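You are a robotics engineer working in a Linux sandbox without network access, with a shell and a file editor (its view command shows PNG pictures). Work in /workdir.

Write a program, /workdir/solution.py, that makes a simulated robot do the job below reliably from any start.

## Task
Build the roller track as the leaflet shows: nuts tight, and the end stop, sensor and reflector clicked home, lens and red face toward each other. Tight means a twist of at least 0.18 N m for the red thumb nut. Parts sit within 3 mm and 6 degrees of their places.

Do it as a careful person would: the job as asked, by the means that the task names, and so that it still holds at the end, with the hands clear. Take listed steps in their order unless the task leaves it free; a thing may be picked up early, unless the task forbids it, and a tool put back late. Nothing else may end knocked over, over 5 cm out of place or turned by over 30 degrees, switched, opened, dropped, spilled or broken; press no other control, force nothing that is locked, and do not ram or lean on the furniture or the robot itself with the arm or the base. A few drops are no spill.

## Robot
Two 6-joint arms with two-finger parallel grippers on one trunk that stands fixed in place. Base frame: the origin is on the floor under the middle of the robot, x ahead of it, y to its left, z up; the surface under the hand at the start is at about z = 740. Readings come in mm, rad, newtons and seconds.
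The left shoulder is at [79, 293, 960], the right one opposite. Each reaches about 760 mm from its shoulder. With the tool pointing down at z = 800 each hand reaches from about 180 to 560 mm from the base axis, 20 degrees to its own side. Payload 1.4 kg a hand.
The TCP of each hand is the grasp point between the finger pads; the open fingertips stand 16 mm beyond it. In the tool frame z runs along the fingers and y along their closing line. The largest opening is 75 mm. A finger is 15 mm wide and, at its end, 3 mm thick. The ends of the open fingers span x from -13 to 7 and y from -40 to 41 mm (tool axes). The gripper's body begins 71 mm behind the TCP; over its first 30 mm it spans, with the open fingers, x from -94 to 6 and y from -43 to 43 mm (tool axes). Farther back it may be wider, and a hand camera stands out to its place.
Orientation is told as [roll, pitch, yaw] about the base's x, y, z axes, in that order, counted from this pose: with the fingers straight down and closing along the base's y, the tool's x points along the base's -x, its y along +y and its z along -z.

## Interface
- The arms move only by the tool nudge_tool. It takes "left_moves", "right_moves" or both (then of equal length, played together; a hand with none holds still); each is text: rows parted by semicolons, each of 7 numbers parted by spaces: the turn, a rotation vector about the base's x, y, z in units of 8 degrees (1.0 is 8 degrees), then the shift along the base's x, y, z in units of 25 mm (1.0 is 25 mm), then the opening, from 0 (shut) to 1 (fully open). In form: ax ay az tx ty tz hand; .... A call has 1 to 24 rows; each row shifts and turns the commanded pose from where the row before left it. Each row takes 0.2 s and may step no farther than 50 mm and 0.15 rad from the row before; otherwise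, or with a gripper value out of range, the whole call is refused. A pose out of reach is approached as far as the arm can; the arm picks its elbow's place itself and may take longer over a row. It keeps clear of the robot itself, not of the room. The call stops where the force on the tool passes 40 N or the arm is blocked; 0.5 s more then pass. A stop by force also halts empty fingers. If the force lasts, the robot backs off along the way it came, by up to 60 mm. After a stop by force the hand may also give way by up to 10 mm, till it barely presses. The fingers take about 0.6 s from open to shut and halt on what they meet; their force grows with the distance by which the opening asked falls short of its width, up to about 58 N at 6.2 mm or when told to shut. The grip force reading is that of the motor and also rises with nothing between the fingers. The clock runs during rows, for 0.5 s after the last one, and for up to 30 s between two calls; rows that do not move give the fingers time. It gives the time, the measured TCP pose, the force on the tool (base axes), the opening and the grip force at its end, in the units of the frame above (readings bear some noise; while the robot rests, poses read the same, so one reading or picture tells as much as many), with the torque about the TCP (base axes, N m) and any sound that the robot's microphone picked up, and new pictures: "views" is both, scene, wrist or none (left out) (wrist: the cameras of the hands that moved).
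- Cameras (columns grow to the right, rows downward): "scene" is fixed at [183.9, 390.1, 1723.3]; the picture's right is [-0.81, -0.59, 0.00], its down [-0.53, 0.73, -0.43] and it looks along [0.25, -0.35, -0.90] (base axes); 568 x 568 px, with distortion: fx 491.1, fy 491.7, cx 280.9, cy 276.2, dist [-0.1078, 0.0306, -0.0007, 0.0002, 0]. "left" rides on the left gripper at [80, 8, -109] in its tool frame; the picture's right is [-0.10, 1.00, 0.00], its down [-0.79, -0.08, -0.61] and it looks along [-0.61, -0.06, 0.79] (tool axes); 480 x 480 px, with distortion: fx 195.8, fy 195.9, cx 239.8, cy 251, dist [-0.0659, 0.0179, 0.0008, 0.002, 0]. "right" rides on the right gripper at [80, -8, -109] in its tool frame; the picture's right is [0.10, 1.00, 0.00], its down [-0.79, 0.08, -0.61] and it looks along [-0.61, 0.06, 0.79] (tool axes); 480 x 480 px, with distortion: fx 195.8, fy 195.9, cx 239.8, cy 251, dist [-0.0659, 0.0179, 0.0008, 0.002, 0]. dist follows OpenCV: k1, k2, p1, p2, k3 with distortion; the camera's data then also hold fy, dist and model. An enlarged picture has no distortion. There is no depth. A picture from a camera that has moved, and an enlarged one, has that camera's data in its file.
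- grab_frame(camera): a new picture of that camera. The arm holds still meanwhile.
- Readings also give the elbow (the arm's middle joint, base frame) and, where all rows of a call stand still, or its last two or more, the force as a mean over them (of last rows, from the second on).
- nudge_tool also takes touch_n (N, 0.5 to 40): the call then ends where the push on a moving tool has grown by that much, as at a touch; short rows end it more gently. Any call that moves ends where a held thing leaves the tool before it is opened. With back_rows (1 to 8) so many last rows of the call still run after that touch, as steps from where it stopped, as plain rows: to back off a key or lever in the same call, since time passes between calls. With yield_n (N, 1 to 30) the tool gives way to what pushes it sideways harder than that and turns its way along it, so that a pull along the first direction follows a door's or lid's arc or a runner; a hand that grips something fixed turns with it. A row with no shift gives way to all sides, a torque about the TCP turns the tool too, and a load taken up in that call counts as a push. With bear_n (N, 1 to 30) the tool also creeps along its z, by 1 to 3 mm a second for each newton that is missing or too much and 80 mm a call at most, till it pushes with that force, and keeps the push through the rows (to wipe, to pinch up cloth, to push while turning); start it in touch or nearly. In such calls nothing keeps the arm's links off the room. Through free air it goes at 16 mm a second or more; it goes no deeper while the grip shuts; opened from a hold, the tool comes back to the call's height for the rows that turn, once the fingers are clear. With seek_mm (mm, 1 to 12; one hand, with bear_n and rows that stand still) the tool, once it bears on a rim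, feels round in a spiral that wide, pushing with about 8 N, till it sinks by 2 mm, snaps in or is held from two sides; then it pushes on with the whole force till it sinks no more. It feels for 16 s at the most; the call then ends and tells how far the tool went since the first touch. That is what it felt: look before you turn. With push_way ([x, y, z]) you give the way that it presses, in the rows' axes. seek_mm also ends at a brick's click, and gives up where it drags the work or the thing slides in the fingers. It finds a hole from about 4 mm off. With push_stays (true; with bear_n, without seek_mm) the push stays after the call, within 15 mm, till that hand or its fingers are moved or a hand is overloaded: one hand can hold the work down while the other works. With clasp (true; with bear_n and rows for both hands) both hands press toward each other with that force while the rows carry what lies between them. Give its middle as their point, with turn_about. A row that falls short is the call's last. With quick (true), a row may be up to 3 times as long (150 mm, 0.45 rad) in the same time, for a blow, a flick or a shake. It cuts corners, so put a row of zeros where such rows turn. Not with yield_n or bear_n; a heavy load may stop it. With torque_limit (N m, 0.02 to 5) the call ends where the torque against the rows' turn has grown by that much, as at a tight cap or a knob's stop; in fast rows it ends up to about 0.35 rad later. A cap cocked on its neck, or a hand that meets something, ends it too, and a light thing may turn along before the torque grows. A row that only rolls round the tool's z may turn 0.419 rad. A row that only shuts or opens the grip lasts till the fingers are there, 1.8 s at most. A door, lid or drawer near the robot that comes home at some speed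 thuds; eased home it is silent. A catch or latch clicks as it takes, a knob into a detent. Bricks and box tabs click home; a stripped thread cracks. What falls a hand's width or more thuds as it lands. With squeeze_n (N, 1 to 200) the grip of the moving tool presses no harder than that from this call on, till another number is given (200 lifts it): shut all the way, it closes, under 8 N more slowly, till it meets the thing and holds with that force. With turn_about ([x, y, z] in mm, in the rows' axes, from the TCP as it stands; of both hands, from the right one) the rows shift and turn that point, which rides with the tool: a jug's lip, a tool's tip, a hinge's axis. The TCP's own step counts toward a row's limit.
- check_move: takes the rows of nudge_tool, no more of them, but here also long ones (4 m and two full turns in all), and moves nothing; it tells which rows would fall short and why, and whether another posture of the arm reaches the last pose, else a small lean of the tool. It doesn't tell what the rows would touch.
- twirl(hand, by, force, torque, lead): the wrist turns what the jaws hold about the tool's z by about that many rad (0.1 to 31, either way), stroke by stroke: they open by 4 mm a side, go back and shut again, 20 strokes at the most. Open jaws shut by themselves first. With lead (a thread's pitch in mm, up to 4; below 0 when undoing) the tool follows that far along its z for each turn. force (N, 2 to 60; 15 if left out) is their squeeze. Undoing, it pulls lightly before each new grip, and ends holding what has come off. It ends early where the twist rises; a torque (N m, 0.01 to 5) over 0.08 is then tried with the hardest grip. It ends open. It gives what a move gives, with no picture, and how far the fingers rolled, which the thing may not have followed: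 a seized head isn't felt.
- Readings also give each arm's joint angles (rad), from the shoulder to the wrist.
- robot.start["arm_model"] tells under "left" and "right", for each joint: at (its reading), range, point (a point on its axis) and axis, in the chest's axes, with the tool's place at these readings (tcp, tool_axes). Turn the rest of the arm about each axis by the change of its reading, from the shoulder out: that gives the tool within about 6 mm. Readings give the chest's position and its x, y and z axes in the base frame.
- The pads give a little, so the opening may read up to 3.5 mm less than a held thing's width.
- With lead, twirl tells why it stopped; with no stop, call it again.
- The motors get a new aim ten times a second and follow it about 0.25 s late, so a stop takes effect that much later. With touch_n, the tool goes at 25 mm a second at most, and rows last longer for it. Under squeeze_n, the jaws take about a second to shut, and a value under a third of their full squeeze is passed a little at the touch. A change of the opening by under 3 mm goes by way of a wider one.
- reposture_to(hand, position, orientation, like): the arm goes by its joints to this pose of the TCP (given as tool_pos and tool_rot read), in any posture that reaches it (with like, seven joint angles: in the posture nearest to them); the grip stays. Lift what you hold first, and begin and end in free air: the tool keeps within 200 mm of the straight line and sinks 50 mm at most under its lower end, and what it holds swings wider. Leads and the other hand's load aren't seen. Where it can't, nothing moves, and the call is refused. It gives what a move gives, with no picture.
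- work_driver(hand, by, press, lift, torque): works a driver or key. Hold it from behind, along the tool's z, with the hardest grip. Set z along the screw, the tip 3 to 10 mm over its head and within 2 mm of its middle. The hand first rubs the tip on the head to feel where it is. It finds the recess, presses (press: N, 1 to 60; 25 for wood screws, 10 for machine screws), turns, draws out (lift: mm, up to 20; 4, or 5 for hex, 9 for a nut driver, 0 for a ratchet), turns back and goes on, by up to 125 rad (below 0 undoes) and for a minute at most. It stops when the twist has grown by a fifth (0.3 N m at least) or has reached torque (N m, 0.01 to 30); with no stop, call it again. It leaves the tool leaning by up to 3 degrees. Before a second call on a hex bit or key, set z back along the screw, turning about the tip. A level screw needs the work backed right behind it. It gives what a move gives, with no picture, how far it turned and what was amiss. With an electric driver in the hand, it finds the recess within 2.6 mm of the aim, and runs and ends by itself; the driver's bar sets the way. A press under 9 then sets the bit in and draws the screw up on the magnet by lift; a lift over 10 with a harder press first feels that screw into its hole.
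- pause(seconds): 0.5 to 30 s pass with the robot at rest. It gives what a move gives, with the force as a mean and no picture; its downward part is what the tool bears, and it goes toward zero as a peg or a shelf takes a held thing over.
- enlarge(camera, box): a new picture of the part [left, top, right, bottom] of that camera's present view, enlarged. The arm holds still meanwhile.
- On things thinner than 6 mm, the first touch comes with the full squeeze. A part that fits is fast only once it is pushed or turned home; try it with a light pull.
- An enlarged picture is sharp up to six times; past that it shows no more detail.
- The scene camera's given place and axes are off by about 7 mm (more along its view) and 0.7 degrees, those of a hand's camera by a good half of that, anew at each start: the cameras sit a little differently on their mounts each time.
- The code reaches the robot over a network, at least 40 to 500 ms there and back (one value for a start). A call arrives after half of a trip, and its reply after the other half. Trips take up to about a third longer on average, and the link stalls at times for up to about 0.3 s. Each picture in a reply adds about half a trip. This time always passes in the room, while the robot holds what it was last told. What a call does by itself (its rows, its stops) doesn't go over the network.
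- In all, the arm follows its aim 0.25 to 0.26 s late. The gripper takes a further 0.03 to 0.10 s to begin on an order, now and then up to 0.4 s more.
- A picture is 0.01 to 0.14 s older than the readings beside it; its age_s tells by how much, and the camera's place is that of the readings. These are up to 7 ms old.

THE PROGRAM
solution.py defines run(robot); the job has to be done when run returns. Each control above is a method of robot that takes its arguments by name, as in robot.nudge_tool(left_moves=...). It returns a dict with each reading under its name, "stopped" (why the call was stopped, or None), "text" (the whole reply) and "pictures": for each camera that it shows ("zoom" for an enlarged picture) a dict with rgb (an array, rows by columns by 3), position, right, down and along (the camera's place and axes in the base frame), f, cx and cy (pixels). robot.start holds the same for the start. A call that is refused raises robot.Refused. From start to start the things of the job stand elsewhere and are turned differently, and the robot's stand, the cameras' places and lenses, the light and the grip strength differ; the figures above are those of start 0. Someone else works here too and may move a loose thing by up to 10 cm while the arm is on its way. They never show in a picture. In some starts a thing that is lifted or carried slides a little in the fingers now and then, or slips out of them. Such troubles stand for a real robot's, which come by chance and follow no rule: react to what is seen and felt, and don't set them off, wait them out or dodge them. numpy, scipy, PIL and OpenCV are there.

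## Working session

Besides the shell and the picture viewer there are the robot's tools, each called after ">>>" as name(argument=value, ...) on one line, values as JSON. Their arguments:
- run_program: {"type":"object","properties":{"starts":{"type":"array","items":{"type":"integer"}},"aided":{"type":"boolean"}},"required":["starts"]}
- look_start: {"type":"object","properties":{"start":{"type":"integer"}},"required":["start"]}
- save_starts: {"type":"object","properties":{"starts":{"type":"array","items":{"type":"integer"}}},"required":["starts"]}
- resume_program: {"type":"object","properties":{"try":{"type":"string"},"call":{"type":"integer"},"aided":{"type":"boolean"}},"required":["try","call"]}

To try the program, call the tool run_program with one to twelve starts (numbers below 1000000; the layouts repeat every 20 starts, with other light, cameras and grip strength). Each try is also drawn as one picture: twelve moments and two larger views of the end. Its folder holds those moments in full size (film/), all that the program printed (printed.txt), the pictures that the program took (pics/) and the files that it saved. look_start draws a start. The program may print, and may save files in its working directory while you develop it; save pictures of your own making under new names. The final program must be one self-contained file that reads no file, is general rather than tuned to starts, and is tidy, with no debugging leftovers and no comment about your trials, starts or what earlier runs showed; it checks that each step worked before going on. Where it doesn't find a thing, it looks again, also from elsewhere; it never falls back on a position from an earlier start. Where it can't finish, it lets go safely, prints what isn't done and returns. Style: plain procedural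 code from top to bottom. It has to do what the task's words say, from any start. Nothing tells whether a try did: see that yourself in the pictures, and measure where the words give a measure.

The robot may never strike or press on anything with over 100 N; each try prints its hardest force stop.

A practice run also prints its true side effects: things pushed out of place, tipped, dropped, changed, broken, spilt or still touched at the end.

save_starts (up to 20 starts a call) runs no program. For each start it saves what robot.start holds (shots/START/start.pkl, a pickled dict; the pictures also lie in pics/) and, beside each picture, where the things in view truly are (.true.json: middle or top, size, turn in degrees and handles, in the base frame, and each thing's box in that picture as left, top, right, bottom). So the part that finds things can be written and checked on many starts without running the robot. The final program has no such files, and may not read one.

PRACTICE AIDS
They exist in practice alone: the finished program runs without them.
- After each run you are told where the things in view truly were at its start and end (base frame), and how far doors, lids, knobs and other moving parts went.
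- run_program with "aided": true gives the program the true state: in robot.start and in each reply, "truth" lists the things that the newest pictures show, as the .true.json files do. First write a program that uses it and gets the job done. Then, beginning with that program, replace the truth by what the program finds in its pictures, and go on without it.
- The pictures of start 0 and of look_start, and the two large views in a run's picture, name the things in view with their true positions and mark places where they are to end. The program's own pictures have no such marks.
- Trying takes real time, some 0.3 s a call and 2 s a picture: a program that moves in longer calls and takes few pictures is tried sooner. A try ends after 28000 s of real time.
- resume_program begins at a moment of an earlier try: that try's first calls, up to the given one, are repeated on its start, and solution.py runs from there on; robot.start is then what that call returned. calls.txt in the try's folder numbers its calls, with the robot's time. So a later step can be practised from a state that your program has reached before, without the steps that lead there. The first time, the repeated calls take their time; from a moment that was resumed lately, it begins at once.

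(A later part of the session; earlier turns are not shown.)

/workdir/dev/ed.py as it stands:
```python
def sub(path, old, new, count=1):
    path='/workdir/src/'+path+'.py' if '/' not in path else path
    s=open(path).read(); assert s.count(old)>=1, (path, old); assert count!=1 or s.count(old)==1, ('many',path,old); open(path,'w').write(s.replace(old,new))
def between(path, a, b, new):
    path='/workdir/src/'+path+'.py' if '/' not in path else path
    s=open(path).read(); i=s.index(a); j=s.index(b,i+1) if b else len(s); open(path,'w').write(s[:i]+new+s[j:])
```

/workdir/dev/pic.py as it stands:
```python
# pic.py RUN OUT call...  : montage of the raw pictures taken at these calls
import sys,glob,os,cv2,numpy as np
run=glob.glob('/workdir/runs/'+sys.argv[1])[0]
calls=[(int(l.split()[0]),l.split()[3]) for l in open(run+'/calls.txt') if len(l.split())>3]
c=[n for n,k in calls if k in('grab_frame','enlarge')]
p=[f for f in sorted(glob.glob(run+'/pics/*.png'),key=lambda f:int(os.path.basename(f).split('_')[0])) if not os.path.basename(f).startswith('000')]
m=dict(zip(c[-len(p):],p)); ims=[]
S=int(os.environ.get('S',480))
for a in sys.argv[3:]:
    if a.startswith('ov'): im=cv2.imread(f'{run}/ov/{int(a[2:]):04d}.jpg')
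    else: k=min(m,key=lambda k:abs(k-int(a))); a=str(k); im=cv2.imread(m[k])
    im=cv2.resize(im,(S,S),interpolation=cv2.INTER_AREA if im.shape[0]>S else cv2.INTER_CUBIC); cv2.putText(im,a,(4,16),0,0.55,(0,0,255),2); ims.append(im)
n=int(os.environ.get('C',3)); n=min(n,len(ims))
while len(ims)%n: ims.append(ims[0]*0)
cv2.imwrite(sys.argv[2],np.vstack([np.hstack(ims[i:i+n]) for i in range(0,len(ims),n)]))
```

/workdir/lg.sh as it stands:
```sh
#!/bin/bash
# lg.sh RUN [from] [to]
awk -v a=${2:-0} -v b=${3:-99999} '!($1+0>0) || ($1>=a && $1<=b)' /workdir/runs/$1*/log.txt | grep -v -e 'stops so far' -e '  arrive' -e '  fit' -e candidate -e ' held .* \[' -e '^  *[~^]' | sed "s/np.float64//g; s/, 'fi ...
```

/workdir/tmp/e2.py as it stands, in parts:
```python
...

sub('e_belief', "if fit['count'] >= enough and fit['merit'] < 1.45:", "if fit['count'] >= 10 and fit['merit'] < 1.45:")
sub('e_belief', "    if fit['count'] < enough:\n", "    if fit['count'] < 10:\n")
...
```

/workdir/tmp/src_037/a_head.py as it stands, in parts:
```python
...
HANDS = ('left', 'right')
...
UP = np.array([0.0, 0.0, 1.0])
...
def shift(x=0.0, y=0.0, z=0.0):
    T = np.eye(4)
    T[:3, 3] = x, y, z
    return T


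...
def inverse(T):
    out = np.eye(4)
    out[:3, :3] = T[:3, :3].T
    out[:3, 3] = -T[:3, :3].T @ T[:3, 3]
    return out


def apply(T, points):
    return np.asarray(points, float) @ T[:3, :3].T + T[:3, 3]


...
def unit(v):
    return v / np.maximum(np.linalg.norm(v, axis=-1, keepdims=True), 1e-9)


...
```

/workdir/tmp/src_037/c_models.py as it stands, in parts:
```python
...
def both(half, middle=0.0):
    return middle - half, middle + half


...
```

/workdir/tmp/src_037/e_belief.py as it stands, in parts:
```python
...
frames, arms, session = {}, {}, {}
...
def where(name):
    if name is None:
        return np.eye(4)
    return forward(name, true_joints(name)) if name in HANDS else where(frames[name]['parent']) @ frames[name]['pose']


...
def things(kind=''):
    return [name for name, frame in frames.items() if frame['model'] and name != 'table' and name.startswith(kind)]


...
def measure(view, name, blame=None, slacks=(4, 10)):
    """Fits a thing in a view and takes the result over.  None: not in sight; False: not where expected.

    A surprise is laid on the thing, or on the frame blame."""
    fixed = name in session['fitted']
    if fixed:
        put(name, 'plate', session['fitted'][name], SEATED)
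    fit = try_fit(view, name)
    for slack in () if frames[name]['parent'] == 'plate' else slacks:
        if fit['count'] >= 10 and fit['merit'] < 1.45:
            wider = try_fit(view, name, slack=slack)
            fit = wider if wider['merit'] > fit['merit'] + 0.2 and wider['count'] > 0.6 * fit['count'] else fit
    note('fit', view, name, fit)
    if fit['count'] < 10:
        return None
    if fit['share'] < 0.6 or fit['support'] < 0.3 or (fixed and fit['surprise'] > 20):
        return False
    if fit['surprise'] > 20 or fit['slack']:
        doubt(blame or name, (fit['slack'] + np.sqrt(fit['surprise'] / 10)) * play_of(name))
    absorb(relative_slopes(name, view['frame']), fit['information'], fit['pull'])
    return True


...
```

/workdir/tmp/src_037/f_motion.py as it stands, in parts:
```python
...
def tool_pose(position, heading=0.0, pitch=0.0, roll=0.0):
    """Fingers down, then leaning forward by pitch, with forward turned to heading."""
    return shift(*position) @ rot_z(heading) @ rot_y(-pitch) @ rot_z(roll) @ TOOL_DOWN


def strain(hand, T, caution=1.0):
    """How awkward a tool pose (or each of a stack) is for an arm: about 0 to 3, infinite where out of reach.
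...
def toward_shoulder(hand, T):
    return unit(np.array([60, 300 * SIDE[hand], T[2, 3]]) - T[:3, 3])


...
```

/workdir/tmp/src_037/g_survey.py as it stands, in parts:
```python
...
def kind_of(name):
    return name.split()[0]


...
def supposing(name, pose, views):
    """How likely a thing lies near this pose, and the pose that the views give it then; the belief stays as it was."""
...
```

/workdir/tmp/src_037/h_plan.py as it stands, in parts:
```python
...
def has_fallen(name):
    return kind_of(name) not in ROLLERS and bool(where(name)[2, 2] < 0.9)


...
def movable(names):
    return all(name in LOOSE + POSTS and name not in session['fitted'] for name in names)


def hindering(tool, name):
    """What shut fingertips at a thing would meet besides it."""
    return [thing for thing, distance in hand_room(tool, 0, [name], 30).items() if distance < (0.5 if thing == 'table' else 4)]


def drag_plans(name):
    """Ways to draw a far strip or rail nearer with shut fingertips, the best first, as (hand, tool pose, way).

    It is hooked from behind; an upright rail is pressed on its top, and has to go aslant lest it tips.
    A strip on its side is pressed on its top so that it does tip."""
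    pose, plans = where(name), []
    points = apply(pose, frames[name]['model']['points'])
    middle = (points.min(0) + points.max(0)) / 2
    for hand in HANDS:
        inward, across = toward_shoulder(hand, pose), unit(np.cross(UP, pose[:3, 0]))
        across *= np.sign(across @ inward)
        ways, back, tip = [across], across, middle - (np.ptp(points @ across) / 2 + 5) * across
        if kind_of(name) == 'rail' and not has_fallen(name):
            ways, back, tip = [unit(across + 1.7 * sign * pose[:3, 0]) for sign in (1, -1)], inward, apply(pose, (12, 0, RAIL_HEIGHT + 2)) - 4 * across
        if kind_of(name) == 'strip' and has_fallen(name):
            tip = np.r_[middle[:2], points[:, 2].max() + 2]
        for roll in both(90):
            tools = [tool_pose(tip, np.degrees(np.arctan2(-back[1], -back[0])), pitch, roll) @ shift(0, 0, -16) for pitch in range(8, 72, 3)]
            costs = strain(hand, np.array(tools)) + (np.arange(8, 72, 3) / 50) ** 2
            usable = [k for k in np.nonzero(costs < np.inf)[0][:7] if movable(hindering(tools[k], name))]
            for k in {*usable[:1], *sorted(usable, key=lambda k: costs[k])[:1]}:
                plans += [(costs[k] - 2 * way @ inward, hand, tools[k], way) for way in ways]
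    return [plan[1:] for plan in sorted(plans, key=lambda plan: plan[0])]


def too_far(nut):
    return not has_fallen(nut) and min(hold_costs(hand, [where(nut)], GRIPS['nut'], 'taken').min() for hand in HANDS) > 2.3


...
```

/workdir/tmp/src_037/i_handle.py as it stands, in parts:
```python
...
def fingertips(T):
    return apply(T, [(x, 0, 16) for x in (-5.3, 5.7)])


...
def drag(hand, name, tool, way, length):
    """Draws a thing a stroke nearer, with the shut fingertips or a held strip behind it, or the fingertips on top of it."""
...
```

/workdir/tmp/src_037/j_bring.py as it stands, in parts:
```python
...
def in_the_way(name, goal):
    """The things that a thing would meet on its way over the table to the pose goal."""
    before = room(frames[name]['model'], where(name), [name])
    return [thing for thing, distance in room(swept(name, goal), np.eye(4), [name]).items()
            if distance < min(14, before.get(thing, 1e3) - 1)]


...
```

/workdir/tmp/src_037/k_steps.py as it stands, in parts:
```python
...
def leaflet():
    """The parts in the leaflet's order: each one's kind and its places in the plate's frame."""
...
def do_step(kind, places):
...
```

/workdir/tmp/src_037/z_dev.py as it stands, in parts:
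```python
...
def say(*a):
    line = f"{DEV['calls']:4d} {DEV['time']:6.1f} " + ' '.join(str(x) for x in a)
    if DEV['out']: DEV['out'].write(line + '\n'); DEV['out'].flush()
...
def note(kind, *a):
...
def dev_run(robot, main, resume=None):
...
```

View /workdir/tmp/m.png

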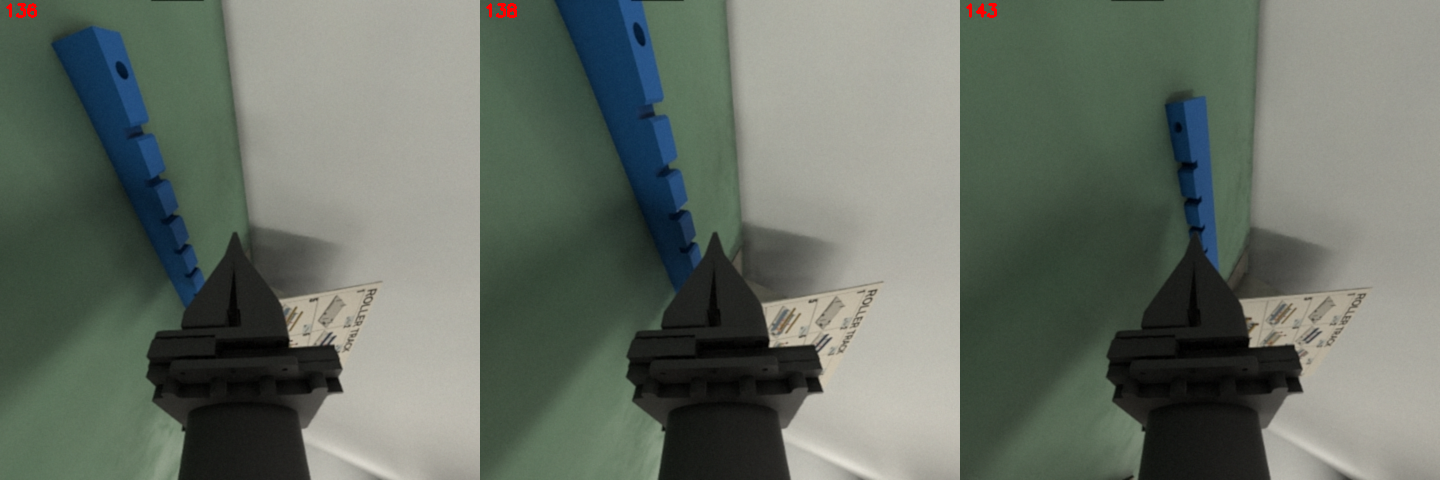

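```bash
cd /workdir && W=160 ./lg.sh 038_start126 236 345 | grep -v " guess " | head -50; cat src/g_survey.py | sed -n 225,390p
```

```text
 237  406.8 notch steel 5 [396.35, 122.63, 762.35] 0.1562150687766619 2
 237  406.8 notch steel 5 [427.59, 10.52, 780.97] -0.020001218834141417 3
 237  406.8 notch steel 5 [426.87, -21.48, 780.98] -0.020001218834141417 3
 237  406.8 notch steel 5 [426.15, -53.47, 780.99] -0.022467334433273055 3
 237  406.8 notch steel 5 [425.43, -85.46, 780.99] 0.041399430765111614 3
 237  406.8 notch steel 5 [424.71, -117.45, 781.0] 0.13002854788192025 3
 237  406.8 notch steel 5 [423.99, -149.44, 781.01] 0.47982120106005993 3
 237  406.8 notch steel 5 [423.27, -181.43, 781.02] 0.03526862575377031 3
 258  457.4 notch steel 5 [396.35, 122.63, 762.35] 0.25504867350903004 4
 258  457.4 notch steel 5 [427.59, 10.52, 780.97] -0.020001218834141417 4
 258  457.4 notch steel 5 [426.87, -21.48, 780.98] -0.020001218834141417 4
 258  457.4 notch steel 5 [426.15, -53.47, 780.99] -0.02011914206369999 4
 258  457.4 notch steel 5 [425.43, -85.46, 780.99] 0.13742002198021872 4
 258  457.4 notch steel 5 [424.71, -117.45, 781.0] -0.021493553165096324 4
 258  457.4 notch steel 5 [423.99, -149.44, 781.01] 0.5160096593792743 4
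 258  457.4 notch steel 5 [423.27, -181.43, 781.02] 0.27996361135502495 4
 266  499.6 notch steel 5 [396.24, 122.59, 762.17] -0.020000368069467707 2
 266  499.6 notch steel 5 [427.47, 10.58, 780.78] -0.020001441427699274 2
 266  499.6 notch steel 5 [426.74, -21.41, 780.79] 0.1012195085906189 3
 266  499.6 notch steel 5 [426.01, -53.41, 780.79] 0.1328283900236476 3
 266  499.6 notch steel 5 [425.28, -85.4, 780.8] -0.020193673539363285 3
 266  499.6 notch steel 5 [424.56, -117.39, 780.8] -0.020015922646193417 3
 266  499.6 notch steel 5 [423.83, -149.38, 780.81] 0.4575557355133066 3
 266  499.6 notch steel 5 [423.1, -181.37, 780.81] 0.09531265975915296 3
 266  499.6 TROUBLE the steel 5 is lost 
 273  535.3 notch steel 5 [396.2, 122.55, 762.2] 0.1874158646577181 2
 273  535.3 notch steel 5 [427.48, 10.6, 780.82] -0.020001266289787295 3
 273  535.3 notch steel 5 [426.75, -21.39, 780.82] -0.020001266289787295 3
 273  535.3 notch steel 5 [426.01, -53.39, 780.82] 0.2931438850129514 3
 273  535.3 notch steel 5 [425.28, -85.38, 780.83] 0.3779303504407011 3
 273  535.3 notch steel 5 [424.55, -117.37, 780.83] 0.1879829304516999 3
 273  535.3 notch steel 5 [423.81, -149.36, 780.83] 0.47875672969754335 3
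 273  535.3 notch steel 5 [423.08, -181.35, 780.83] 0.14959763341570237 3
 294  586.8 notch steel 5 [396.2, 122.55, 762.2] 0.16776250047176647 4
 294  586.8 notch steel 5 [427.48, 10.6, 780.82] -0.020001266289787295 4
 294  586.8 notch steel 5 [426.75, -21.39, 780.82] -0.020001266289787295 4
 294  586.8 notch steel 5 [426.01, -53.39, 780.82] -0.020002703327564403 4
 294  586.8 notch steel 5 [425.28, -85.38, 780.83] -0.020001266289787295 4
 294  586.8 notch steel 5 [424.55, -117.37, 780.83] -0.020168580551046207 4
 294  586.8 notch steel 5 [423.81, -149.36, 780.83] 0.5893800757507902 4
 294  586.8 notch steel 5 [423.08, -181.35, 780.83] -0.020000290235116874 4
 301  624.9 notch steel 5 [393.94, 115.81, 762.21] 0.2688244843872618 2
 301  624.9 notch steel 5 [427.4, 10.56, 780.85] 0.10192867957754126 3
 301  624.9 notch steel 5 [426.67, -21.44, 780.84] 0.12479564586737678 3
 301  624.9 notch steel 5 [425.95, -53.43, 780.84] -0.026431976736935037 3
 301  624.9 notch steel 5 [425.22, -85.42, 780.84] 0.10405295988858426 3
 301  624.9 notch steel 5 [424.49, -117.41, 780.84] 0.2854986034143651 3
 301  624.9 notch steel 5 [423.77, -149.4, 780.83] 0.37493944771496407 3
 301  624.9 notch steel 5 [423.04, -181.39, 780.83] 0.14251843277098836 3
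 301  624.9 TROUBLE the steel 5 is lost 
    places, misfits = np.tile(seed[:3, 3], (count, 1)), np.full(count, np.inf)
    for step in np.geomspace(6, 0.4, 400):
        twists = random.normal(0, np.minimum(step / radii, 0.15), (count, 3))
        tried = turns @ Rotation.from_rotvec(twists).as_matrix(), random.normal(places, step)
        scores = misfit(*tried)
        better = scores < misfits
        turns[better], places[better], misfits[better] = tried[0][better], tried[1][better], scores[better]
    poses = np.tile(np.eye(4), (count, 1, 1))
    poses[:, :3, :3], poses[:, :3, 3] = turns, places - turns @ middle
    return [most_upright(name, pose) for pose in poses[np.argsort(misfits)]]


def most_upright(name, pose):
    """Of the poses in which a thing looks the same, the one that is nearest to upright."""
    if kind_of(name) in ROLLERS:
        return pose @ spin(0, np.arctan2(-pose[2, 1], pose[2, 2]))
    if kind_of(name) == 'nut':
        return pose @ spin(2, np.arctan2(pose[2, 1], pose[2, 0]) - np.pi / 2)
    if kind_of(name) in ('strip', 'stop') and pose[2, 2] < 0:
        return pose @ shift(0, 0, MODELS[kind_of(name)]['solids'][0]['corners'][:, 2].max()) @ rot_x(180)
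    return pose


def supposing(name, pose, views):
    """How likely a thing lies near this pose, and the pose that the views give it then; the belief stays as it was."""
    model = MODELS[kind_of(name)]
    for _ in range(2):
        kept = [(entry, dict(entry)) for entry in (*frames.values(), *arms.values(), session)]
        session['cov'] = session['cov'].copy()
        put(name, 'table', pose, TUMBLED, model)
        for view in views:
            fit = try_fit(view, name)
            absorb(relative_slopes(name, view['frame']), fit['information'], fit['pull'])
        score, pose = agreement(views, [name], 0.25), frames[name]['pose']
        for entry, before in kept:
            entry.update(before)
    lowest = float_of(apply(pose, model['points']))
    score -= 0.2 * (name in POSTS and pose[2, 2] < -0.7)
    return score - 0.2 * ramp(lowest, -1.5, -6) - 0.08 * ramp(lowest, 1.5, 5) + 0.06 * ramp(pose[2, 2], 0.9, 1), pose


def place_found(name, pose):
    """Enters a part as lying flat on the table, or else as resting on whatever is nearest of table, plate and stands."""
    pose, model = most_upright(name, pose), MODELS[kind_of(name)]
    level = 9 * (kind_of(name) in ROLLERS)
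    if pose[2, 2] > 0.98 and abs(pose[2, 3] - level) < 3 and apply(pose, model['points'])[:, 2].max() < model['points'][:, 2].max() + level + 4:
        lay(name, shift(*pose[:2, 3], level) @ rot_z(yaw_of(pose)))
        return
    put(name, 'table', pose, TUMBLED, model)
    for stand in ('plate', 'cradle') if kind_of(name) == 'steel' else ():
        if np.all(np.abs(relative(name, stand)[:2, 3]) < np.array(KINDS[stand][2]) / 2):
            tie(name, stand)


def free_notches(name, stand):
    """The poses of a roller in those notches of the cradle, or of the rails on the plate, that hold no other one."""
    xs, height = (CRADLE_NOTCHES, CRADLE_HEIGHT) if stand == 'cradle' else (NOTCHES, ROLLER_HEIGHT)
    taken = np.array([where(thing)[:3, 3] for thing in things() if kind_of(thing) in ROLLERS and thing != name])
    poses = [where(stand) @ shift(x, 0, height) @ rot_z(90) for x in xs]
    return [pose for pose in poses if np.linalg.norm(taken - pose[:3, 3], axis=1).min() > 15]


def find_tumbled(name, views, near=None):
    """Looks for a part that may lie any way up and on top of other things, and measures it in the views."""
    colours, _, (length, width), _ = KINDS[kind_of(name)]
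    frames[name]['model'], guesses = None, [(0.5, None, None)]
    cells = np.stack(np.meshgrid(MAP_X, MAP_Y, [TABLE], indexing='ij'), -1)[:, :, 0]
    area = on_the_table(cells, 0) * (1.0 if near is None else ramp(np.linalg.norm(cells - near[:3, 3], axis=2), length + 300, length / 2 + 60))
    images = {height: top_view(views, colours, height) for height in (8, 20, 32, 46, 62, 80)}
    for pose in free_notches(name, 'cradle') + free_notches(name, 'plate') if kind_of(name) in ROLLERS else ():
        best = best_views(views, 'table', 4, apply(inverse(where('table')) @ pose, MODELS[kind_of(name)]['points']))
        guesses.append((*supposing(name, inverse(where('table')) @ pose, best), best))
        note('notch', name, pose[:3, 3], guesses[-1][0], len(best))
    for _ in range(3):
        seeds = [(*best_rectangle(image * area, length, width, 8 + width / 6), height) for height, image in images.items()]
        fullness, seed, height = max(seeds, key=lambda seed: seed[0])
        if fullness < 0.15 or max(guess[0] for guess in guesses) > 0.8:
            break
        area = area * ~map_cells(seed, length + 20, width + 20)
        best, tried = best_views(views, 'table', 4, apply(seed, MODELS[kind_of(name)]['points'])), []
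        for pose in poses_within(best, name, shift(0, 0, height) @ seed) if len(best) > 1 else ():
            if len(tried) < 7 and all(pose[2, :3] @ T[2, :3] < 0.9 for T in tried):
                tried.append(pose)
                guesses.append((*supposing(name, pose, best), best))
                note('guess', name, fullness, height, pose[:3, 3], pose[2, :3], guesses[-1][0], guesses[-1][1][:3, 3], guesses[-1][1][2, :3])
        if tried and kind_of(name) == 'steel' and tried[0][2, 2] > 0.85:    # among grey things its edges tell little
            guesses.append((0.35 + 0.35 * fullness, tried[0], best))
    _, pose, best = max(guesses, key=lambda guess: guess[0])
    if pose is not None:
        place_found(name, pose)
        for view in best:
            measure(view, name, view['frame'], ())
    return pose is not None


def find_rollers(views):
    """Tells the rollers in the cradle by their colour."""
    orange = top_view(views, (ORANGE,), 22)
    poses = [shift(x, 0, CRADLE_HEIGHT) @ rot_z(90) for x in CRADLE_NOTCHES]
    order = np.argsort([-orange[map_cells(where('cradle') @ pose, 80, 10)].mean() for pose in poses])
    names = ['orange 1', 'orange 2'] + [f'steel {k}' for k in range(1, 6)]
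    for name, notch in zip(names, order):
        put(name, 'cradle', poses[notch], (0.6, 2, 0.2, 0.003, 0.001, 0.01), MODELS[kind_of(name)])
    for name in names:
        for view in best_views(views, name, 2):
            measure(view, name, view['frame'])


def find_table(views):
    green = cv2.morphologyEx((top_view(views, (GREEN,), 0) > 0.6).astype(np.uint8), cv2.MORPH_OPEN, np.ones((7, 7)))
    outline = max(cv2.findContours(green, cv2.RETR_EXTERNAL, cv2.CHAIN_APPROX_SIMPLE)[0], key=cv2.contourArea)
    frames['table']['model'] = table_model(cv2.boxPoints(cv2.minAreaRect(outline))[:, ::-1] * MAP_CELL + (MAP_X[0], MAP_Y[0]))


def survey(hands=HANDS, aside=0):
    """Views of the whole table."""
    views = []
    for x, y, z, heading, pitch, roll in SURVEY:
        follow({hand: route(hand, tool_pose((x - aside, (y + aside) * SIDE[hand], z), heading * SIDE[hand], pitch + aside / 3,
                                            roll * SIDE[hand])) for hand in hands})
        views += [snap(hand) for hand in hands]
    return views


def overview(target):
    """Views of a place from several sides."""
    hand, poses = viewpoints(target, 3)
    views = []
    for pose in poses:
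        travel(hand, pose)
        views.append(snap(hand))
        for stand in [stand for stand in STANDS if stand in things()]:
            measure(views[-1], stand)
    return views


def find_again(name):
    """Looks for a thing at its last place, round there or where it fell, and over the whole table.  Tells whether it has moved."""
    near, seek = session['lost'].setdefault(name, where(name)), find if name in STANDS else find_tumbled
    views = overview(np.r_[near[:2, 3], TABLE + 15])
    moved = name not in things() or sum(bool(measure(view, name, view['frame'], ())) for view in views) < 2
    if moved:
        session['faced'].discard(name)
        if not (seek(name, views, near) or seek(name, survey()) and seek(name, overview(where(name)[:3, 3]), where(name))):
            raise Trouble(f'the {name} is lost')
    del session['lost'][name]
    note('FOUND', name, moved, where(name)[:3, 3], where(name)[2, :3])
    return moved


def find_everything():
    for aside in (0, 30):
        views = survey(HANDS, aside)
        for view in views[:4]:
            measure_fingers(view)
        if 'plate' in things() or find('plate', views):
            find_table(views)
            for name in ('holder', 'cradle') + LOOSE:
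                if name not in things() and find(name, views) and name == 'cradle':
                    find_rollers(views)
        missing = [name for name in STANDS + LOOSE if name not in things()]
        if not missing:
            return
    raise Trouble('not found: ' + ', '.join(missing))
```

```bash
cd /workdir && W=160 ./lg.sh 038_start126 205 237 | grep -v " notch " | head -30; echo ...; W=160 ./lg.sh 038_start126 301 380 | grep -v " notch " | head -30; awk '$1>=224 && $1<=237' runs/038_start126/log.txt | grep "  fit " | cut -c1-120
```

```text
 209  356.1 lookout left [464.43, 2.61, 942.04] [0.23, 0.85, 0.47]
 212  362.9 CHECKPOINT steel 5 held resume at 210
 215  365.7 line steel 5 19.5 [[0.81, -0.95, -1.63], [0.37, -0.95, -2.16]]
 218  369.1 pressed steel 5 [[0.77, -1.14, 6.3], [0.98, -1.15, 5.47]] 0
 221  372.3 home steel 5 0 [[0.43, -1.46, 2.73], [0.25, -1.49, 0.12]]
 226  378.9 FITTED steel 5 False [[0.0, -0.0, -0.0], [0.0, 0.0, 0.0]]
 229  382.2 FITTED steel 5 False [[0.0, -0.0, -0.0], [0.0, 0.0, 0.0]]
 237  406.8 guess steel 5 0.3691885386996488 8 [369.88, -145.84, 20.53] [0.17, -0.0, 0.99] -0.1195457547733518 [370.56, -146.35, 20.22] [0.17, -0.01, 0.99]
 237  406.8 guess steel 5 0.3691885386996488 8 [409.1, -166.05, 52.78] [-0.58, -0.0, 0.82] 0.29071739007330355 [410.58, -168.03, 50.44] [-0.49, 0.07, 0.87]
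 237  406.8 guess steel 5 0.266783914393309 8 [369.65, -145.66, 20.86] [0.18, -0.0, 0.98] 0.04130549900261867 [369.28, -146.47, 20.22] [0.18, -0.01, 0.98]
 237  406.8 guess steel 5 0.266783914393309 8 [408.61, -165.73, 53.02] [-0.58, -0.0, 0.81] 0.375 [408.11, -168.21, 50.88] [-0.53, 0.1, 0.84]
 237  406.8 guess steel 5 0.266783914393309 8 [403.06, -142.42, 77.57] [-0.97, -0.0, 0.24] -0.03720864493963694 [403.57, -148.25, 73.82] [-0.98, 0.1, 0.14]
 237  406.8 guess steel 5 0.24658062319363153 80 [411.89, -187.77, 28.84] [-0.16, 0.0, 0.99] 0.35044652489116146 [410.6, -182.03, 27.88] [-0.22, -0.02, 0.98]
 237  406.8 guess steel 5 0.24658062319363153 80 [424.9, -173.45, 67.45] [0.8, 0.0, 0.6] 0.0 [424.9, -173.45, 67.45] [0.8, 0.0, 0.6]
 237  406.8 guess steel 5 0.24658062319363153 80 [465.33, -180.36, 45.77] [0.45, -0.0, 0.9] -0.003944100566547734 [465.33, -180.36, 45.77] [0.45, -0.0, 0.9]
 237  406.8 guess steel 5 0.24658062319363153 80 [408.53, -165.18, 52.91] [-0.58, -0.0, 0.82] 0.2 [413.81, -161.33, 52.71] [-0.7, 0.04, 0.71]
...
 301  624.9 guess steel 5 0.3645491191676632 8 [470.36, -151.94, 28.82] [-0.15, 0.0, 0.99] 0.05323880140982736 [470.36, -151.94, 28.82] [-0.15, 0.0, 0.99]
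 301  624.9 guess steel 5 0.3645491191676632 8 [412.37, -177.95, 54.18] [-0.58, 0.0, 0.81] 0.24324324324324326 [414.5, -175.35, 53.7] [-0.58, 0.0, 0.81]
 301  624.9 guess steel 5 0.21123778246970765 8 [327.56, -107.58, 21.52] [-0.01, -0.0, 1.0] 0.05996967742080891 [327.56, -107.58, 21.52] [-0.01, -0.0, 1.0]
 301  624.9 guess steel 5 0.20808492318127594 8 [427.23, -193.73, 25.51] [0.09, 0.0, 1.0] 0.057671480254975246 [427.23, -193.73, 25.51] [0.09, 0.0, 1.0]
 301  624.9 guess steel 5 0.20808492318127594 8 [420.27, -215.52, 46.8] [0.52, 0.0, 0.85] 0.0 [420.27, -215.52, 46.8] [0.52, 0.0, 0.85]
 301  624.9 TROUBLE the steel 5 is lost 
 309  662.6 guess steel 5 0.3183747282659295 20 [413.22, -188.43, 22.09] [-0.02, -0.0, 1.0] 0.059889587623555084 [413.22, -188.43, 22.09] [-0.02, -0.0, 1.0]
 309  662.6 guess steel 5 0.3183747282659295 20 [407.07, -164.34, 47.37] [-0.5, -0.0, 0.87] 0.375 [407.52, -164.89, 44.81] [-0.44, 0.03, 0.9]
 309  662.6 guess steel 5 0.3010377399276363 20 [409.11, -156.53, 79.81] [-0.99, 0.0, 0.15] 0.0 [409.11, -156.53, 79.81] [-0.99, 0.0, 0.15]
 309  662.6 guess steel 5 0.3010377399276363 20 [477.22, -158.2, 18.37] [-0.05, -0.0, 1.0] 0.059120387847625175 [477.22, -158.2, 18.37] [-0.05, -0.0, 1.0]
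 309  662.6 guess steel 5 0.3010377399276363 20 [408.17, -163.62, 47.01] [-0.49, 0.0, 0.87] 0.17525164065033194 [409.62, -167.84, 48.3] [-0.42, 0.01, 0.91]
 309  662.6 guess steel 5 0.21172891591159393 8 [327.41, -93.85, 20.92] [0.0, -0.0, 1.0] 0.059999780007314395 [327.41, -93.85, 20.92] [0.0, -0.0, 1.0]
 309  662.6 FOUND steel 5 True [422.31, -150.88, 781.43] [-0.03, -0.0, 1.0]
 309  662.6 take right steel 5 {pitch: 0, width: 18, opening: 25.0, loose: 22.5} [422.31, -150.88, 781.43] 0.01
 318  698.6 miss steel 5 [-0.66, 1.05, -0.3, -0.01, 0.0, -0.0]
 319  700.0 width steel 5 17.1
 325  705.6 lookout left [463.96, 1.46, 943.01] [0.23, 0.85, 0.47]
 328  712.4 CHECKPOINT steel 5 held resume at 326
 332  716.6 line steel 5 19.5 [[0.32, -0.21, -1.6], [-0.46, -0.21, -0.87]]
 335  720.4 pressed steel 5 [[0.32, -0.56, 6.17], [0.67, -0.56, 6.13]] 0
 338  723.8 home steel 5 0 [[-0.06, -0.83, -0.29], [0.36, -0.83, -0.23]]
 343  730.4 FITTED steel 5 True [[-0.69, -0.75, -0.08], [-0.0, -0.75, -0.21]]
 343  730.4 CHECKPOINT steel 5 fitted resume at 341
 343  730.4 take left steel 4 {pitch: 20, width: 18, opening: 25.0, loose: 22.5} [398.17, 194.86, 762.51] 0.02
 351  752.1 miss steel 4 [0.07, 0.08, 1.42, 0.0, 0.0, 0.01]
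 352  753.5 width steel 4 17.1
 358  762.5 lookout right [424.66, -241.89, 943.16] [0.0, -0.88, 0.47]
 361  769.3 CHECKPOINT steel 4 held resume at 359
 366  774.7 line steel 4 19.5 [[-1.99, -0.81, -0.75], [-1.35, -0.82, -2.17]]
 370  779.1 line steel 4 19.5 [[-0.64, -0.13, -0.72], [-0.75, -0.14, -1.96]]
 225  378.9   fit plate ov185 share 0.73 sup 0.66 n 198 surprise 1.7 slack 0
 225  378.9   fit rail 1 ov185 share 1.00 sup 1.00 n 84 surprise 3.1 slack 0
 225  378.9   fit rail 2 ov185 share 0.64 sup 0.29 n 112 surprise 4.1 slack 0
 225  378.9   fit steel 5 ov185 share 0.59 sup 0.34 n 22 surprise 0.4 slack 0
 226  378.9   fit plate ov186 share 0.87 sup 0.66 n 278 surprise 0.5 slack 0
 226  378.9   fit rail 1 ov186 share 0.99 sup 0.92 n 96 surprise 1.6 slack 0
 226  378.9   fit rail 2 ov186 share 0.98 sup 0.80 n 174 surprise 3.0 slack 0
 226  378.9   fit steel 5 ov186 share 0.50 sup 0.11 n 22 surprise 0.8 slack 0
 228  382.2   fit plate ov187 share 0.77 sup 0.68 n 222 surprise 0.8 slack 0
 228  382.2   fit rail 1 ov187 share 0.99 sup 0.98 n 82 surprise 3.9 slack 0
 228  382.2   fit rail 2 ov187 share 0.67 sup 0.30 n 117 surprise 4.9 slack 0
 228  382.2   fit steel 5 ov187 share 0.47 sup 0.27 n 19 surprise 1.3 slack 0
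 229  382.2   fit plate ov188 share 0.92 sup 0.75 n 264 surprise 0.5 slack 0
 229  382.2   fit rail 1 ov188 share 0.97 sup 0.84 n 78 surprise 1.0 slack 0
 229  382.2   fit rail 2 ov188 share 0.96 sup 0.65 n 171 surprise 2.1 slack 0
 229  382.2   fit steel 5 ov188 share 0.59 sup 0.53 n 27 surprise 1.6 slack 0
 232  393.0   fit plate ov189 share 0.91 sup 0.71 n 204 surprise 0.9 slack 0
 232  393.0   fit holder ov189 share 0.95 sup 0.84 n 40 surprise 2.7 slack 0
 232  393.0   fit cradle ov189 share 0.00 sup 0.00 n 0 surprise 0.0 slack 0
 235  401.1   fit plate ov190 share 0.93 sup 0.79 n 242 surprise 1.3 slack 0
 235  401.1   fit holder ov190 share 1.00 sup 1.00 n 32 surprise 0.4 slack 0
 235  401.1   fit cradle ov190 share 0.00 sup 0.00 n 0 surprise 0.0 slack 0
 237  406.8   fit plate ov191 share 0.90 sup 0.81 n 148 surprise 0.1 slack 0
 237  406.8   fit holder ov191 share 0.99 sup 0.95 n 83 surprise 0.8 slack 0
 237  406.8   fit cradle ov191 share 0.70 sup 0.62 n 23 surprise 1.3 slack 0
 237  406.8   fit steel 5 ov192 share 0.67 sup 0.45 n 24 surprise 1.4 slack 0
 237  406.8   fit steel 5 ov193 share 0.50 sup 0.19 n 8 surprise 0.1 slack 0
 237  406.8   fit steel 5 ov194 share 0.50 sup 0.45 n 20 surprise 0.2 slack 0
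```

```bash
cd /workdir && S=560 C=3 python dev/pic.py 038_start126 tmp/m.png 225 226 229 232 235 237
```

```text
(no output)
```

View /workdir/tmp/m.png

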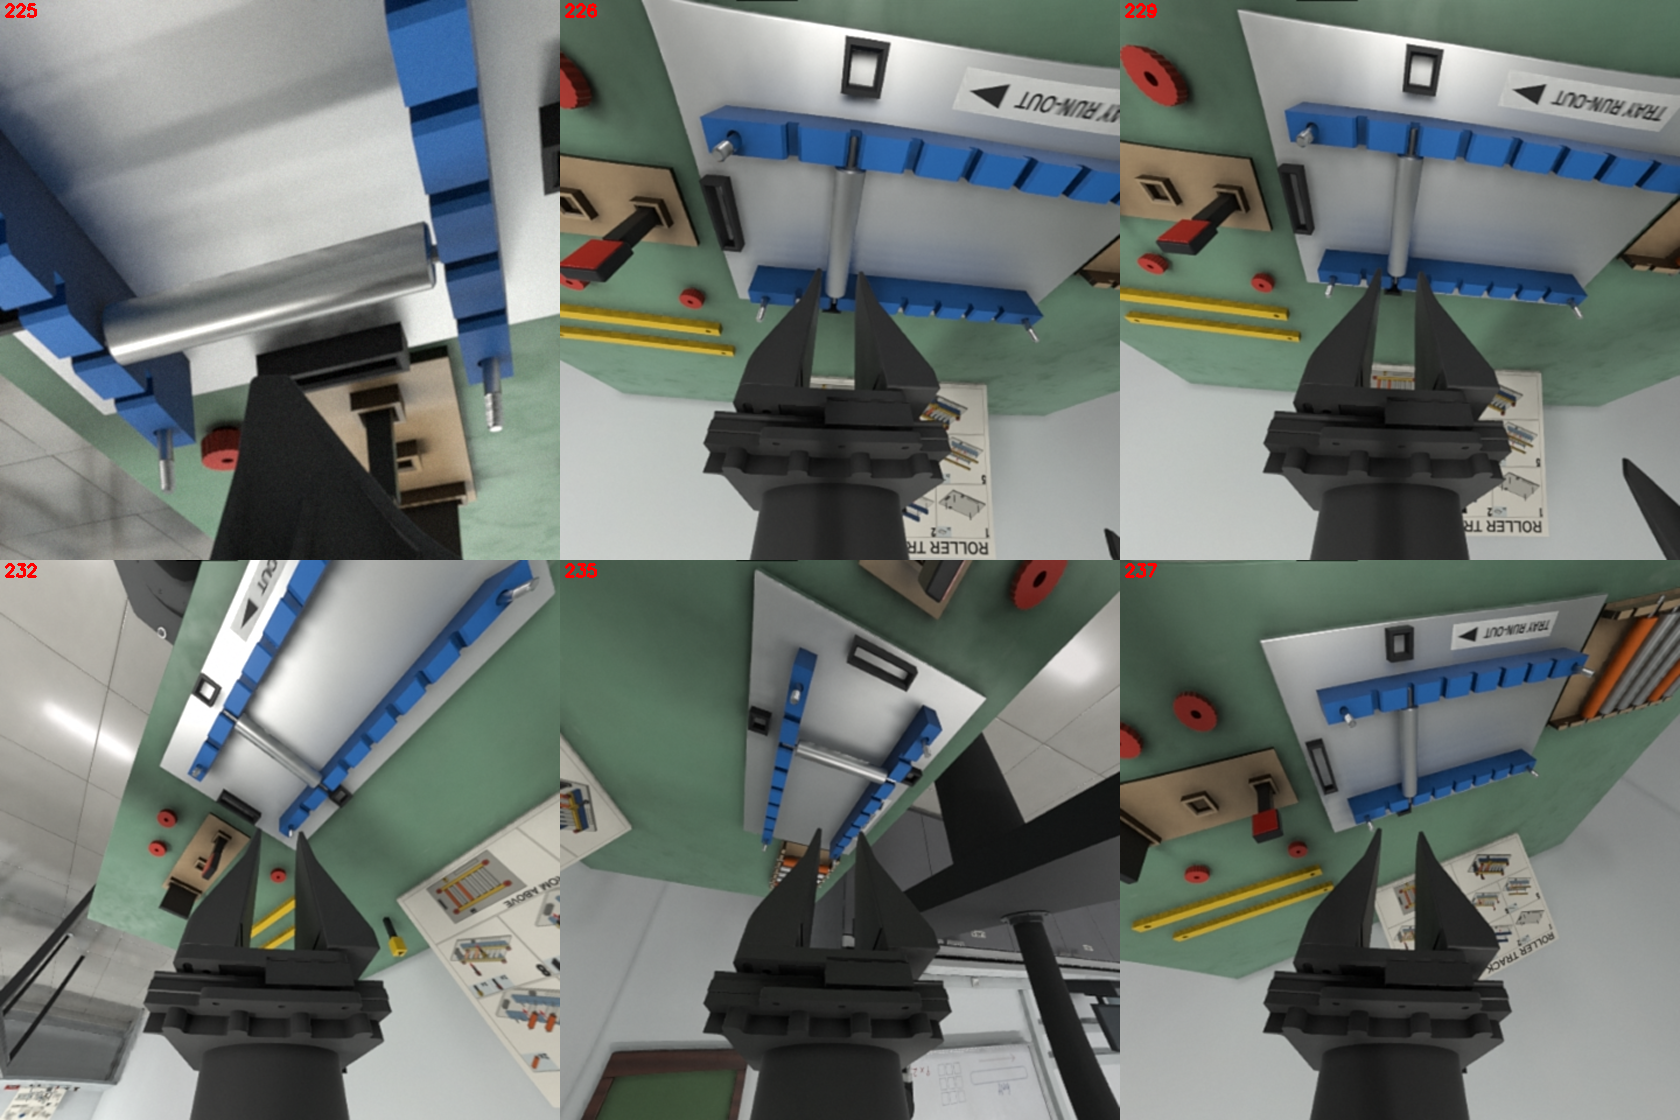

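```bash
cd /workdir && python - <<'E'
import sys; sys.path.insert(0,'dev')
from ed import *
sub('e_belief', '''None: not in sight; False: not where expected.
''', '''None: not in sight, or steel that hardly shows; False: not where expected.
''')
sub('e_belief', '''(fixed and fit['surprise'] > 20):
        return False
''', '''(fixed and fit['surprise'] > 20):
        return None if kind_of(name) == 'steel' and fit['share'] > 0.4 else False
''')
sub('g_survey', '''        guesses.append((*supposing(name, inverse(where('table')) @ pose, best), best))
        note('notch', name, pose[:3, 3], guesses[-1][0], len(best))
''', '''        score, fitted = supposing(name, inverse(where('table')) @ pose, best)
        guesses.append((score + 0.07, fitted, best))
        note('notch', name, pose[:3, 3], guesses[-1][0], len(best))
''')
between('h_plan', 'def drag_plans(name):', 'def too_far(nut):', '''def drag_plans(name):
    """Ways to draw a far strip or rail nearer with shut fingertips, the best first, as (hand, tool pose, way).

    It is hooked from behind, or else pressed on its top.  An upright rail is pressed on its top's far edge and
    has to go aslant lest it tips; a strip on its side is pressed in the middle so that it does tip."""
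    pose, plans, pitches = where(name), [], np.arange(8, 72, 3)
    points = apply(pose, frames[name]['model']['points'])
    middle = (points.min(0) + points.max(0)) / 2
    top = np.r_[middle[:2], points[:, 2].max() + 2]
    for hand in HANDS:
        inward, across = toward_shoulder(hand, pose), unit(np.cross(UP, pose[:3, 0]))
        across *= np.sign(across @ inward)
        beyond = -(np.ptp(points @ across) / 2 + 5) * across
        ways, back, tips = [across], across, [middle + beyond, top + 0.3 * beyond]
        if kind_of(name) == 'rail' and not has_fallen(name):
            ways, back, tips = [unit(across + 1.7 * sign * pose[:3, 0]) for sign in (1, -1)], inward, [top + beyond + 14 * pose[:3, 0]]
        if kind_of(name) == 'strip' and has_fallen(name):
            tips = [top]
        for (rank, tip), roll in product(enumerate(tips), both(90)):
            tools = [tool_pose(tip, np.degrees(np.arctan2(-back[1], -back[0])), pitch, roll) @ shift(0, 0, -16) for pitch in pitches]
            costs = strain(hand, np.array(tools)) + (pitches / 50) ** 2 + 2.5 * rank
            usable = [k for k in np.nonzero(costs < np.inf)[0][:7] if movable(hindering(tools[k], name))]
            for k in {*usable[:1], *sorted(usable, key=lambda k: costs[k])[:1]}:
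                plans += [(costs[k] - 2 * way @ inward, hand, tools[k], way) for way in ways]
    return [plan[1:] for plan in sorted(plans, key=lambda plan: plan[0])]


''')
E
sed -n '/^def drag_plans/,/^def too_far/p' src/h_plan.py | tail -8; cat dev/ed.py; cat dev/build.py; cat dev/s4.py; sed -n 1,60p dev/t97.py
```

```text
            costs = strain(hand, np.array(tools)) + (pitches / 50) ** 2 + 2.5 * rank
            usable = [k for k in np.nonzero(costs < np.inf)[0][:7] if movable(hindering(tools[k], name))]
            for k in {*usable[:1], *sorted(usable, key=lambda k: costs[k])[:1]}:
                plans += [(costs[k] - 2 * way @ inward, hand, tools[k], way) for way in ways]
    return [plan[1:] for plan in sorted(plans, key=lambda plan: plan[0])]


def too_far(nut):
def sub(path, old, new, count=1):
    path='/workdir/src/'+path+'.py' if '/' not in path else path
    s=open(path).read(); assert s.count(old)>=1, (path, old); assert count!=1 or s.count(old)==1, ('many',path,old); open(path,'w').write(s.replace(old,new))
def between(path, a, b, new):
    path='/workdir/src/'+path+'.py' if '/' not in path else path
    s=open(path).read(); i=s.index(a); j=s.index(b,i+1) if b else len(s); open(path,'w').write(s[:i]+new+s[j:])
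def build(skip=()):
    failed=[]
    for k,(kind, places) in enumerate(leaflet()):
        if kind in skip or any(np.allclose(p[:3,3],places[0][:3,3],atol=1) for p in session['fitted'].values()): continue
        t=DEV['time']
        try:
            do_step(kind, places); say('STEP', kind, 'took %.0f' % (DEV['time']-t))
        except Trouble as e:
            say('GIVEUP', kind, e); failed.append(kind); break
    persist(clear_hands)
    say('END failed', failed); print('failed', failed, 'sim %.0f cpu %.0f' % (DEV['time'], time.process_time()))
_run = run
def run(robot): dev_run(robot, _run)
# dry run of the plan with given wrist offsets:  t97.py OFFSET N...
import sys
OFF=sys.argv[1]; NS=list(map(int,sys.argv[2:])); __name__='x'
exec(open('/workdir/dev/t44.py').read()); exec(open('/workdir/dev/top.py').read())
for n in NS:
    load(n); t=time.time(); MSG.clear(); out=[]
    if OFF!='-':
        for h in HANDS: arms[h]['offsets']=arms[h]['offsets'].copy(); arms[h]['offsets'][3]=float(OFF)
    try: bring_plate()
    except Trouble as e: MSG.append('!!!'+str(e)); setpose('plate',plate_goal()); cv2.imwrite(f'tmp/top_{n}_plate.png',top())
    out.append('plate %s %s %d'%(where('plate')[:2,3].round(),' '.join(m for m in MSG if '!' in m or 'drag' in m),len(MSG))); total=len(MSG)
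    for i,(kind,places) in enumerate(leaflet()):
        MSG.clear()
        if kind=='strip' and any(kind_of(x)=='strip' for x in session['fitted']):
            try: gather_nuts()
            except Trouble as e:
                MSG.append('!!!'+str(e))
                for k in list(session['lost']): frames[k]['model']=MODELS[kind_of(k)]; del session['lost'][k]
                cv2.imwrite(f'tmp/top_{n}_gather.png',top())
            for a in arms.values(): a['holds']=None
            if MSG: out.append('GATHER '+' '.join(MSG)+str([round(reach_to(where(x)[:3,3])) for x in things('nut')])); total+=len(MSG); MSG.clear()
        name=next_part(kind,places[0])
        if kind=='steel' and 1<i-2<4: frames[name].update(parent='plate',pose=places[0]); session['fitted'][name]=places[0]; continue
        before=top(); dry_fit(name,places)
        if kind=='nut': h,g,hs=turning_plan(name); MSG.append(('!' if len(hs)<50 or g is not NUT_GRIPS[0] else '')+'range%d:%s%.0f'%(2.5*len(hs),h[0],np.degrees(np.arccos(-g[2,2])))+' elbow %.2f'%(joints_for(h,shift(*where(name)[:3,3])@np.array([rot_z(x) for x in hs])@g)-arms[h]['offsets'])[:,2].min())
        m=' '.join(MSG); total+=len(MSG)
        if '!!!' in m: cv2.imwrite(f'tmp/top_{n}_{i}.png',before)
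        if len(MSG)>7 or '!' in m or re.search(r'-> \S*/(2.[3-9]|3\.)',m) or os.environ.get('ALL'): out.append(m)
    print('L',n,OFF,'moves',total,'%.0f s'%(time.time()-t),'\n      '.join(out),flush=True)
```

```bash
cd /workdir && sed -i 's/top + beyond + 14 \* pose/top + beyond + 16 * pose/' src/h_plan.py && cat dev/build.py > dev/s7.py && cat >> dev/s7.py <<'E'
def main(robot):
    kind, places = leaflet()[1]
    do_step(kind, places)
    for name in things('strip'):
        for _ in range(2):
            plans = [p for p in drag_plans(name) if fingertips(p[1])[:, 2].min() > apply(where(name), frames[name]['model']['points'])[:, 2].max()]
            plans = [p for p in plans if not in_the_way(name, shift(*20 * p[2]) @ where(name))]
            say('TOP', name, len(plans), where(name)[:3, 3])
            if plans: drag(plans[0][0], name, plans[0][1], plans[0][2], 20)
def run(robot): dev_run(robot, main, True)
E
./mk.sh s7
```

```text
undefined: []
unused: ['build', 'run', 'sigmas_of']
```

>>> resume_program(try="038_start127", call=132)

```text
start 127: the program ran to its end; ended at 386 s after 106 calls; force stops 0; side effects: none; picture: runs/039_start127/film.png
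truly, at the start (base frame, mm): notched rail middle [500.0, 407.0, 757.0], turned 8.0 degrees; guide strip middle [648.0, -468.0, 746.0], turned -93.0 degrees; notched rail middle [810.0, 236.0, 757.0], turned -92.0 degrees; guide strip middle [693.0, -475.0, 746.0], turned -91.0 degrees; steel roller middle [504.0, 231.0, 760.0], turned -88.0 degrees; steel roller middle [501.0, 303.0, 760.0], turned -88.0 degrees; steel roller middle [509.0, 88.0, 760.0], turned -88.0 degrees; steel roller middle [505.0, 195.0, 760.0], turned -88.0 degrees; orange roller middle [508.0, 123.0, 760.0], turned -88.0 degrees; steel roller middle [506.0, 160.0, 760.0], turned -88.0 degrees; orange roller middle [502.0, 267.0, 760.0], turned -88.0 degrees; red thumb nut middle [783.0, -470.0, 747.0], turned 27.0 degrees; red thumb nut middle [459.0, -390.0, 747.0], turned 68.0 degrees; red thumb nut middle [378.0, -319.0, 747.0], turned -141.0 degrees; red thumb nut middle [757.0, -418.0, 747.0], turned -14.0 degrees; end stop middle [531.0, -528.0, 776.0], turned -103.0 degrees
truly, at the end (base frame, mm): notched rail middle [485.0, -133.0, 769.0], turned -90.0 degrees; guide strip middle [637.0, -469.0, 748.0], turned -93.0 degrees; notched rail middle [360.0, -131.0, 769.0], turned -90.0 degrees; guide strip middle [679.0, -477.0, 746.0], turned -91.0 degrees; steel roller middle [504.0, 231.0, 760.0], turned -88.0 degrees; steel roller middle [501.0, 303.0, 760.0], turned -88.0 degrees; steel roller middle [509.0, 88.0, 760.0], turned -88.0 degrees; steel roller middle [505.0, 195.0, 760.0], turned -88.0 degrees; orange roller middle [508.0, 123.0, 760.0], turned -88.0 degrees; steel roller middle [506.0, 160.0, 760.0], turned -88.0 degrees; orange roller middle [502.0, 267.0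, 760.0], turned -88.0 degrees; red thumb nut middle [783.0, -470.0, 747.0], turned 27.0 degrees; red thumb nut middle [459.0, -390.0, 747.0], turned 68.0 degrees; red thumb nut middle [373.0, -395.0, 747.0], turned 26.0 degrees; red thumb nut middle [757.0, -418.0, 747.0], turned -14.0 degrees; end stop middle [531.0, -528.0, 776.0], turned -103.0 degrees
real 164 s sim 385 cpu 23 troubles 0
```

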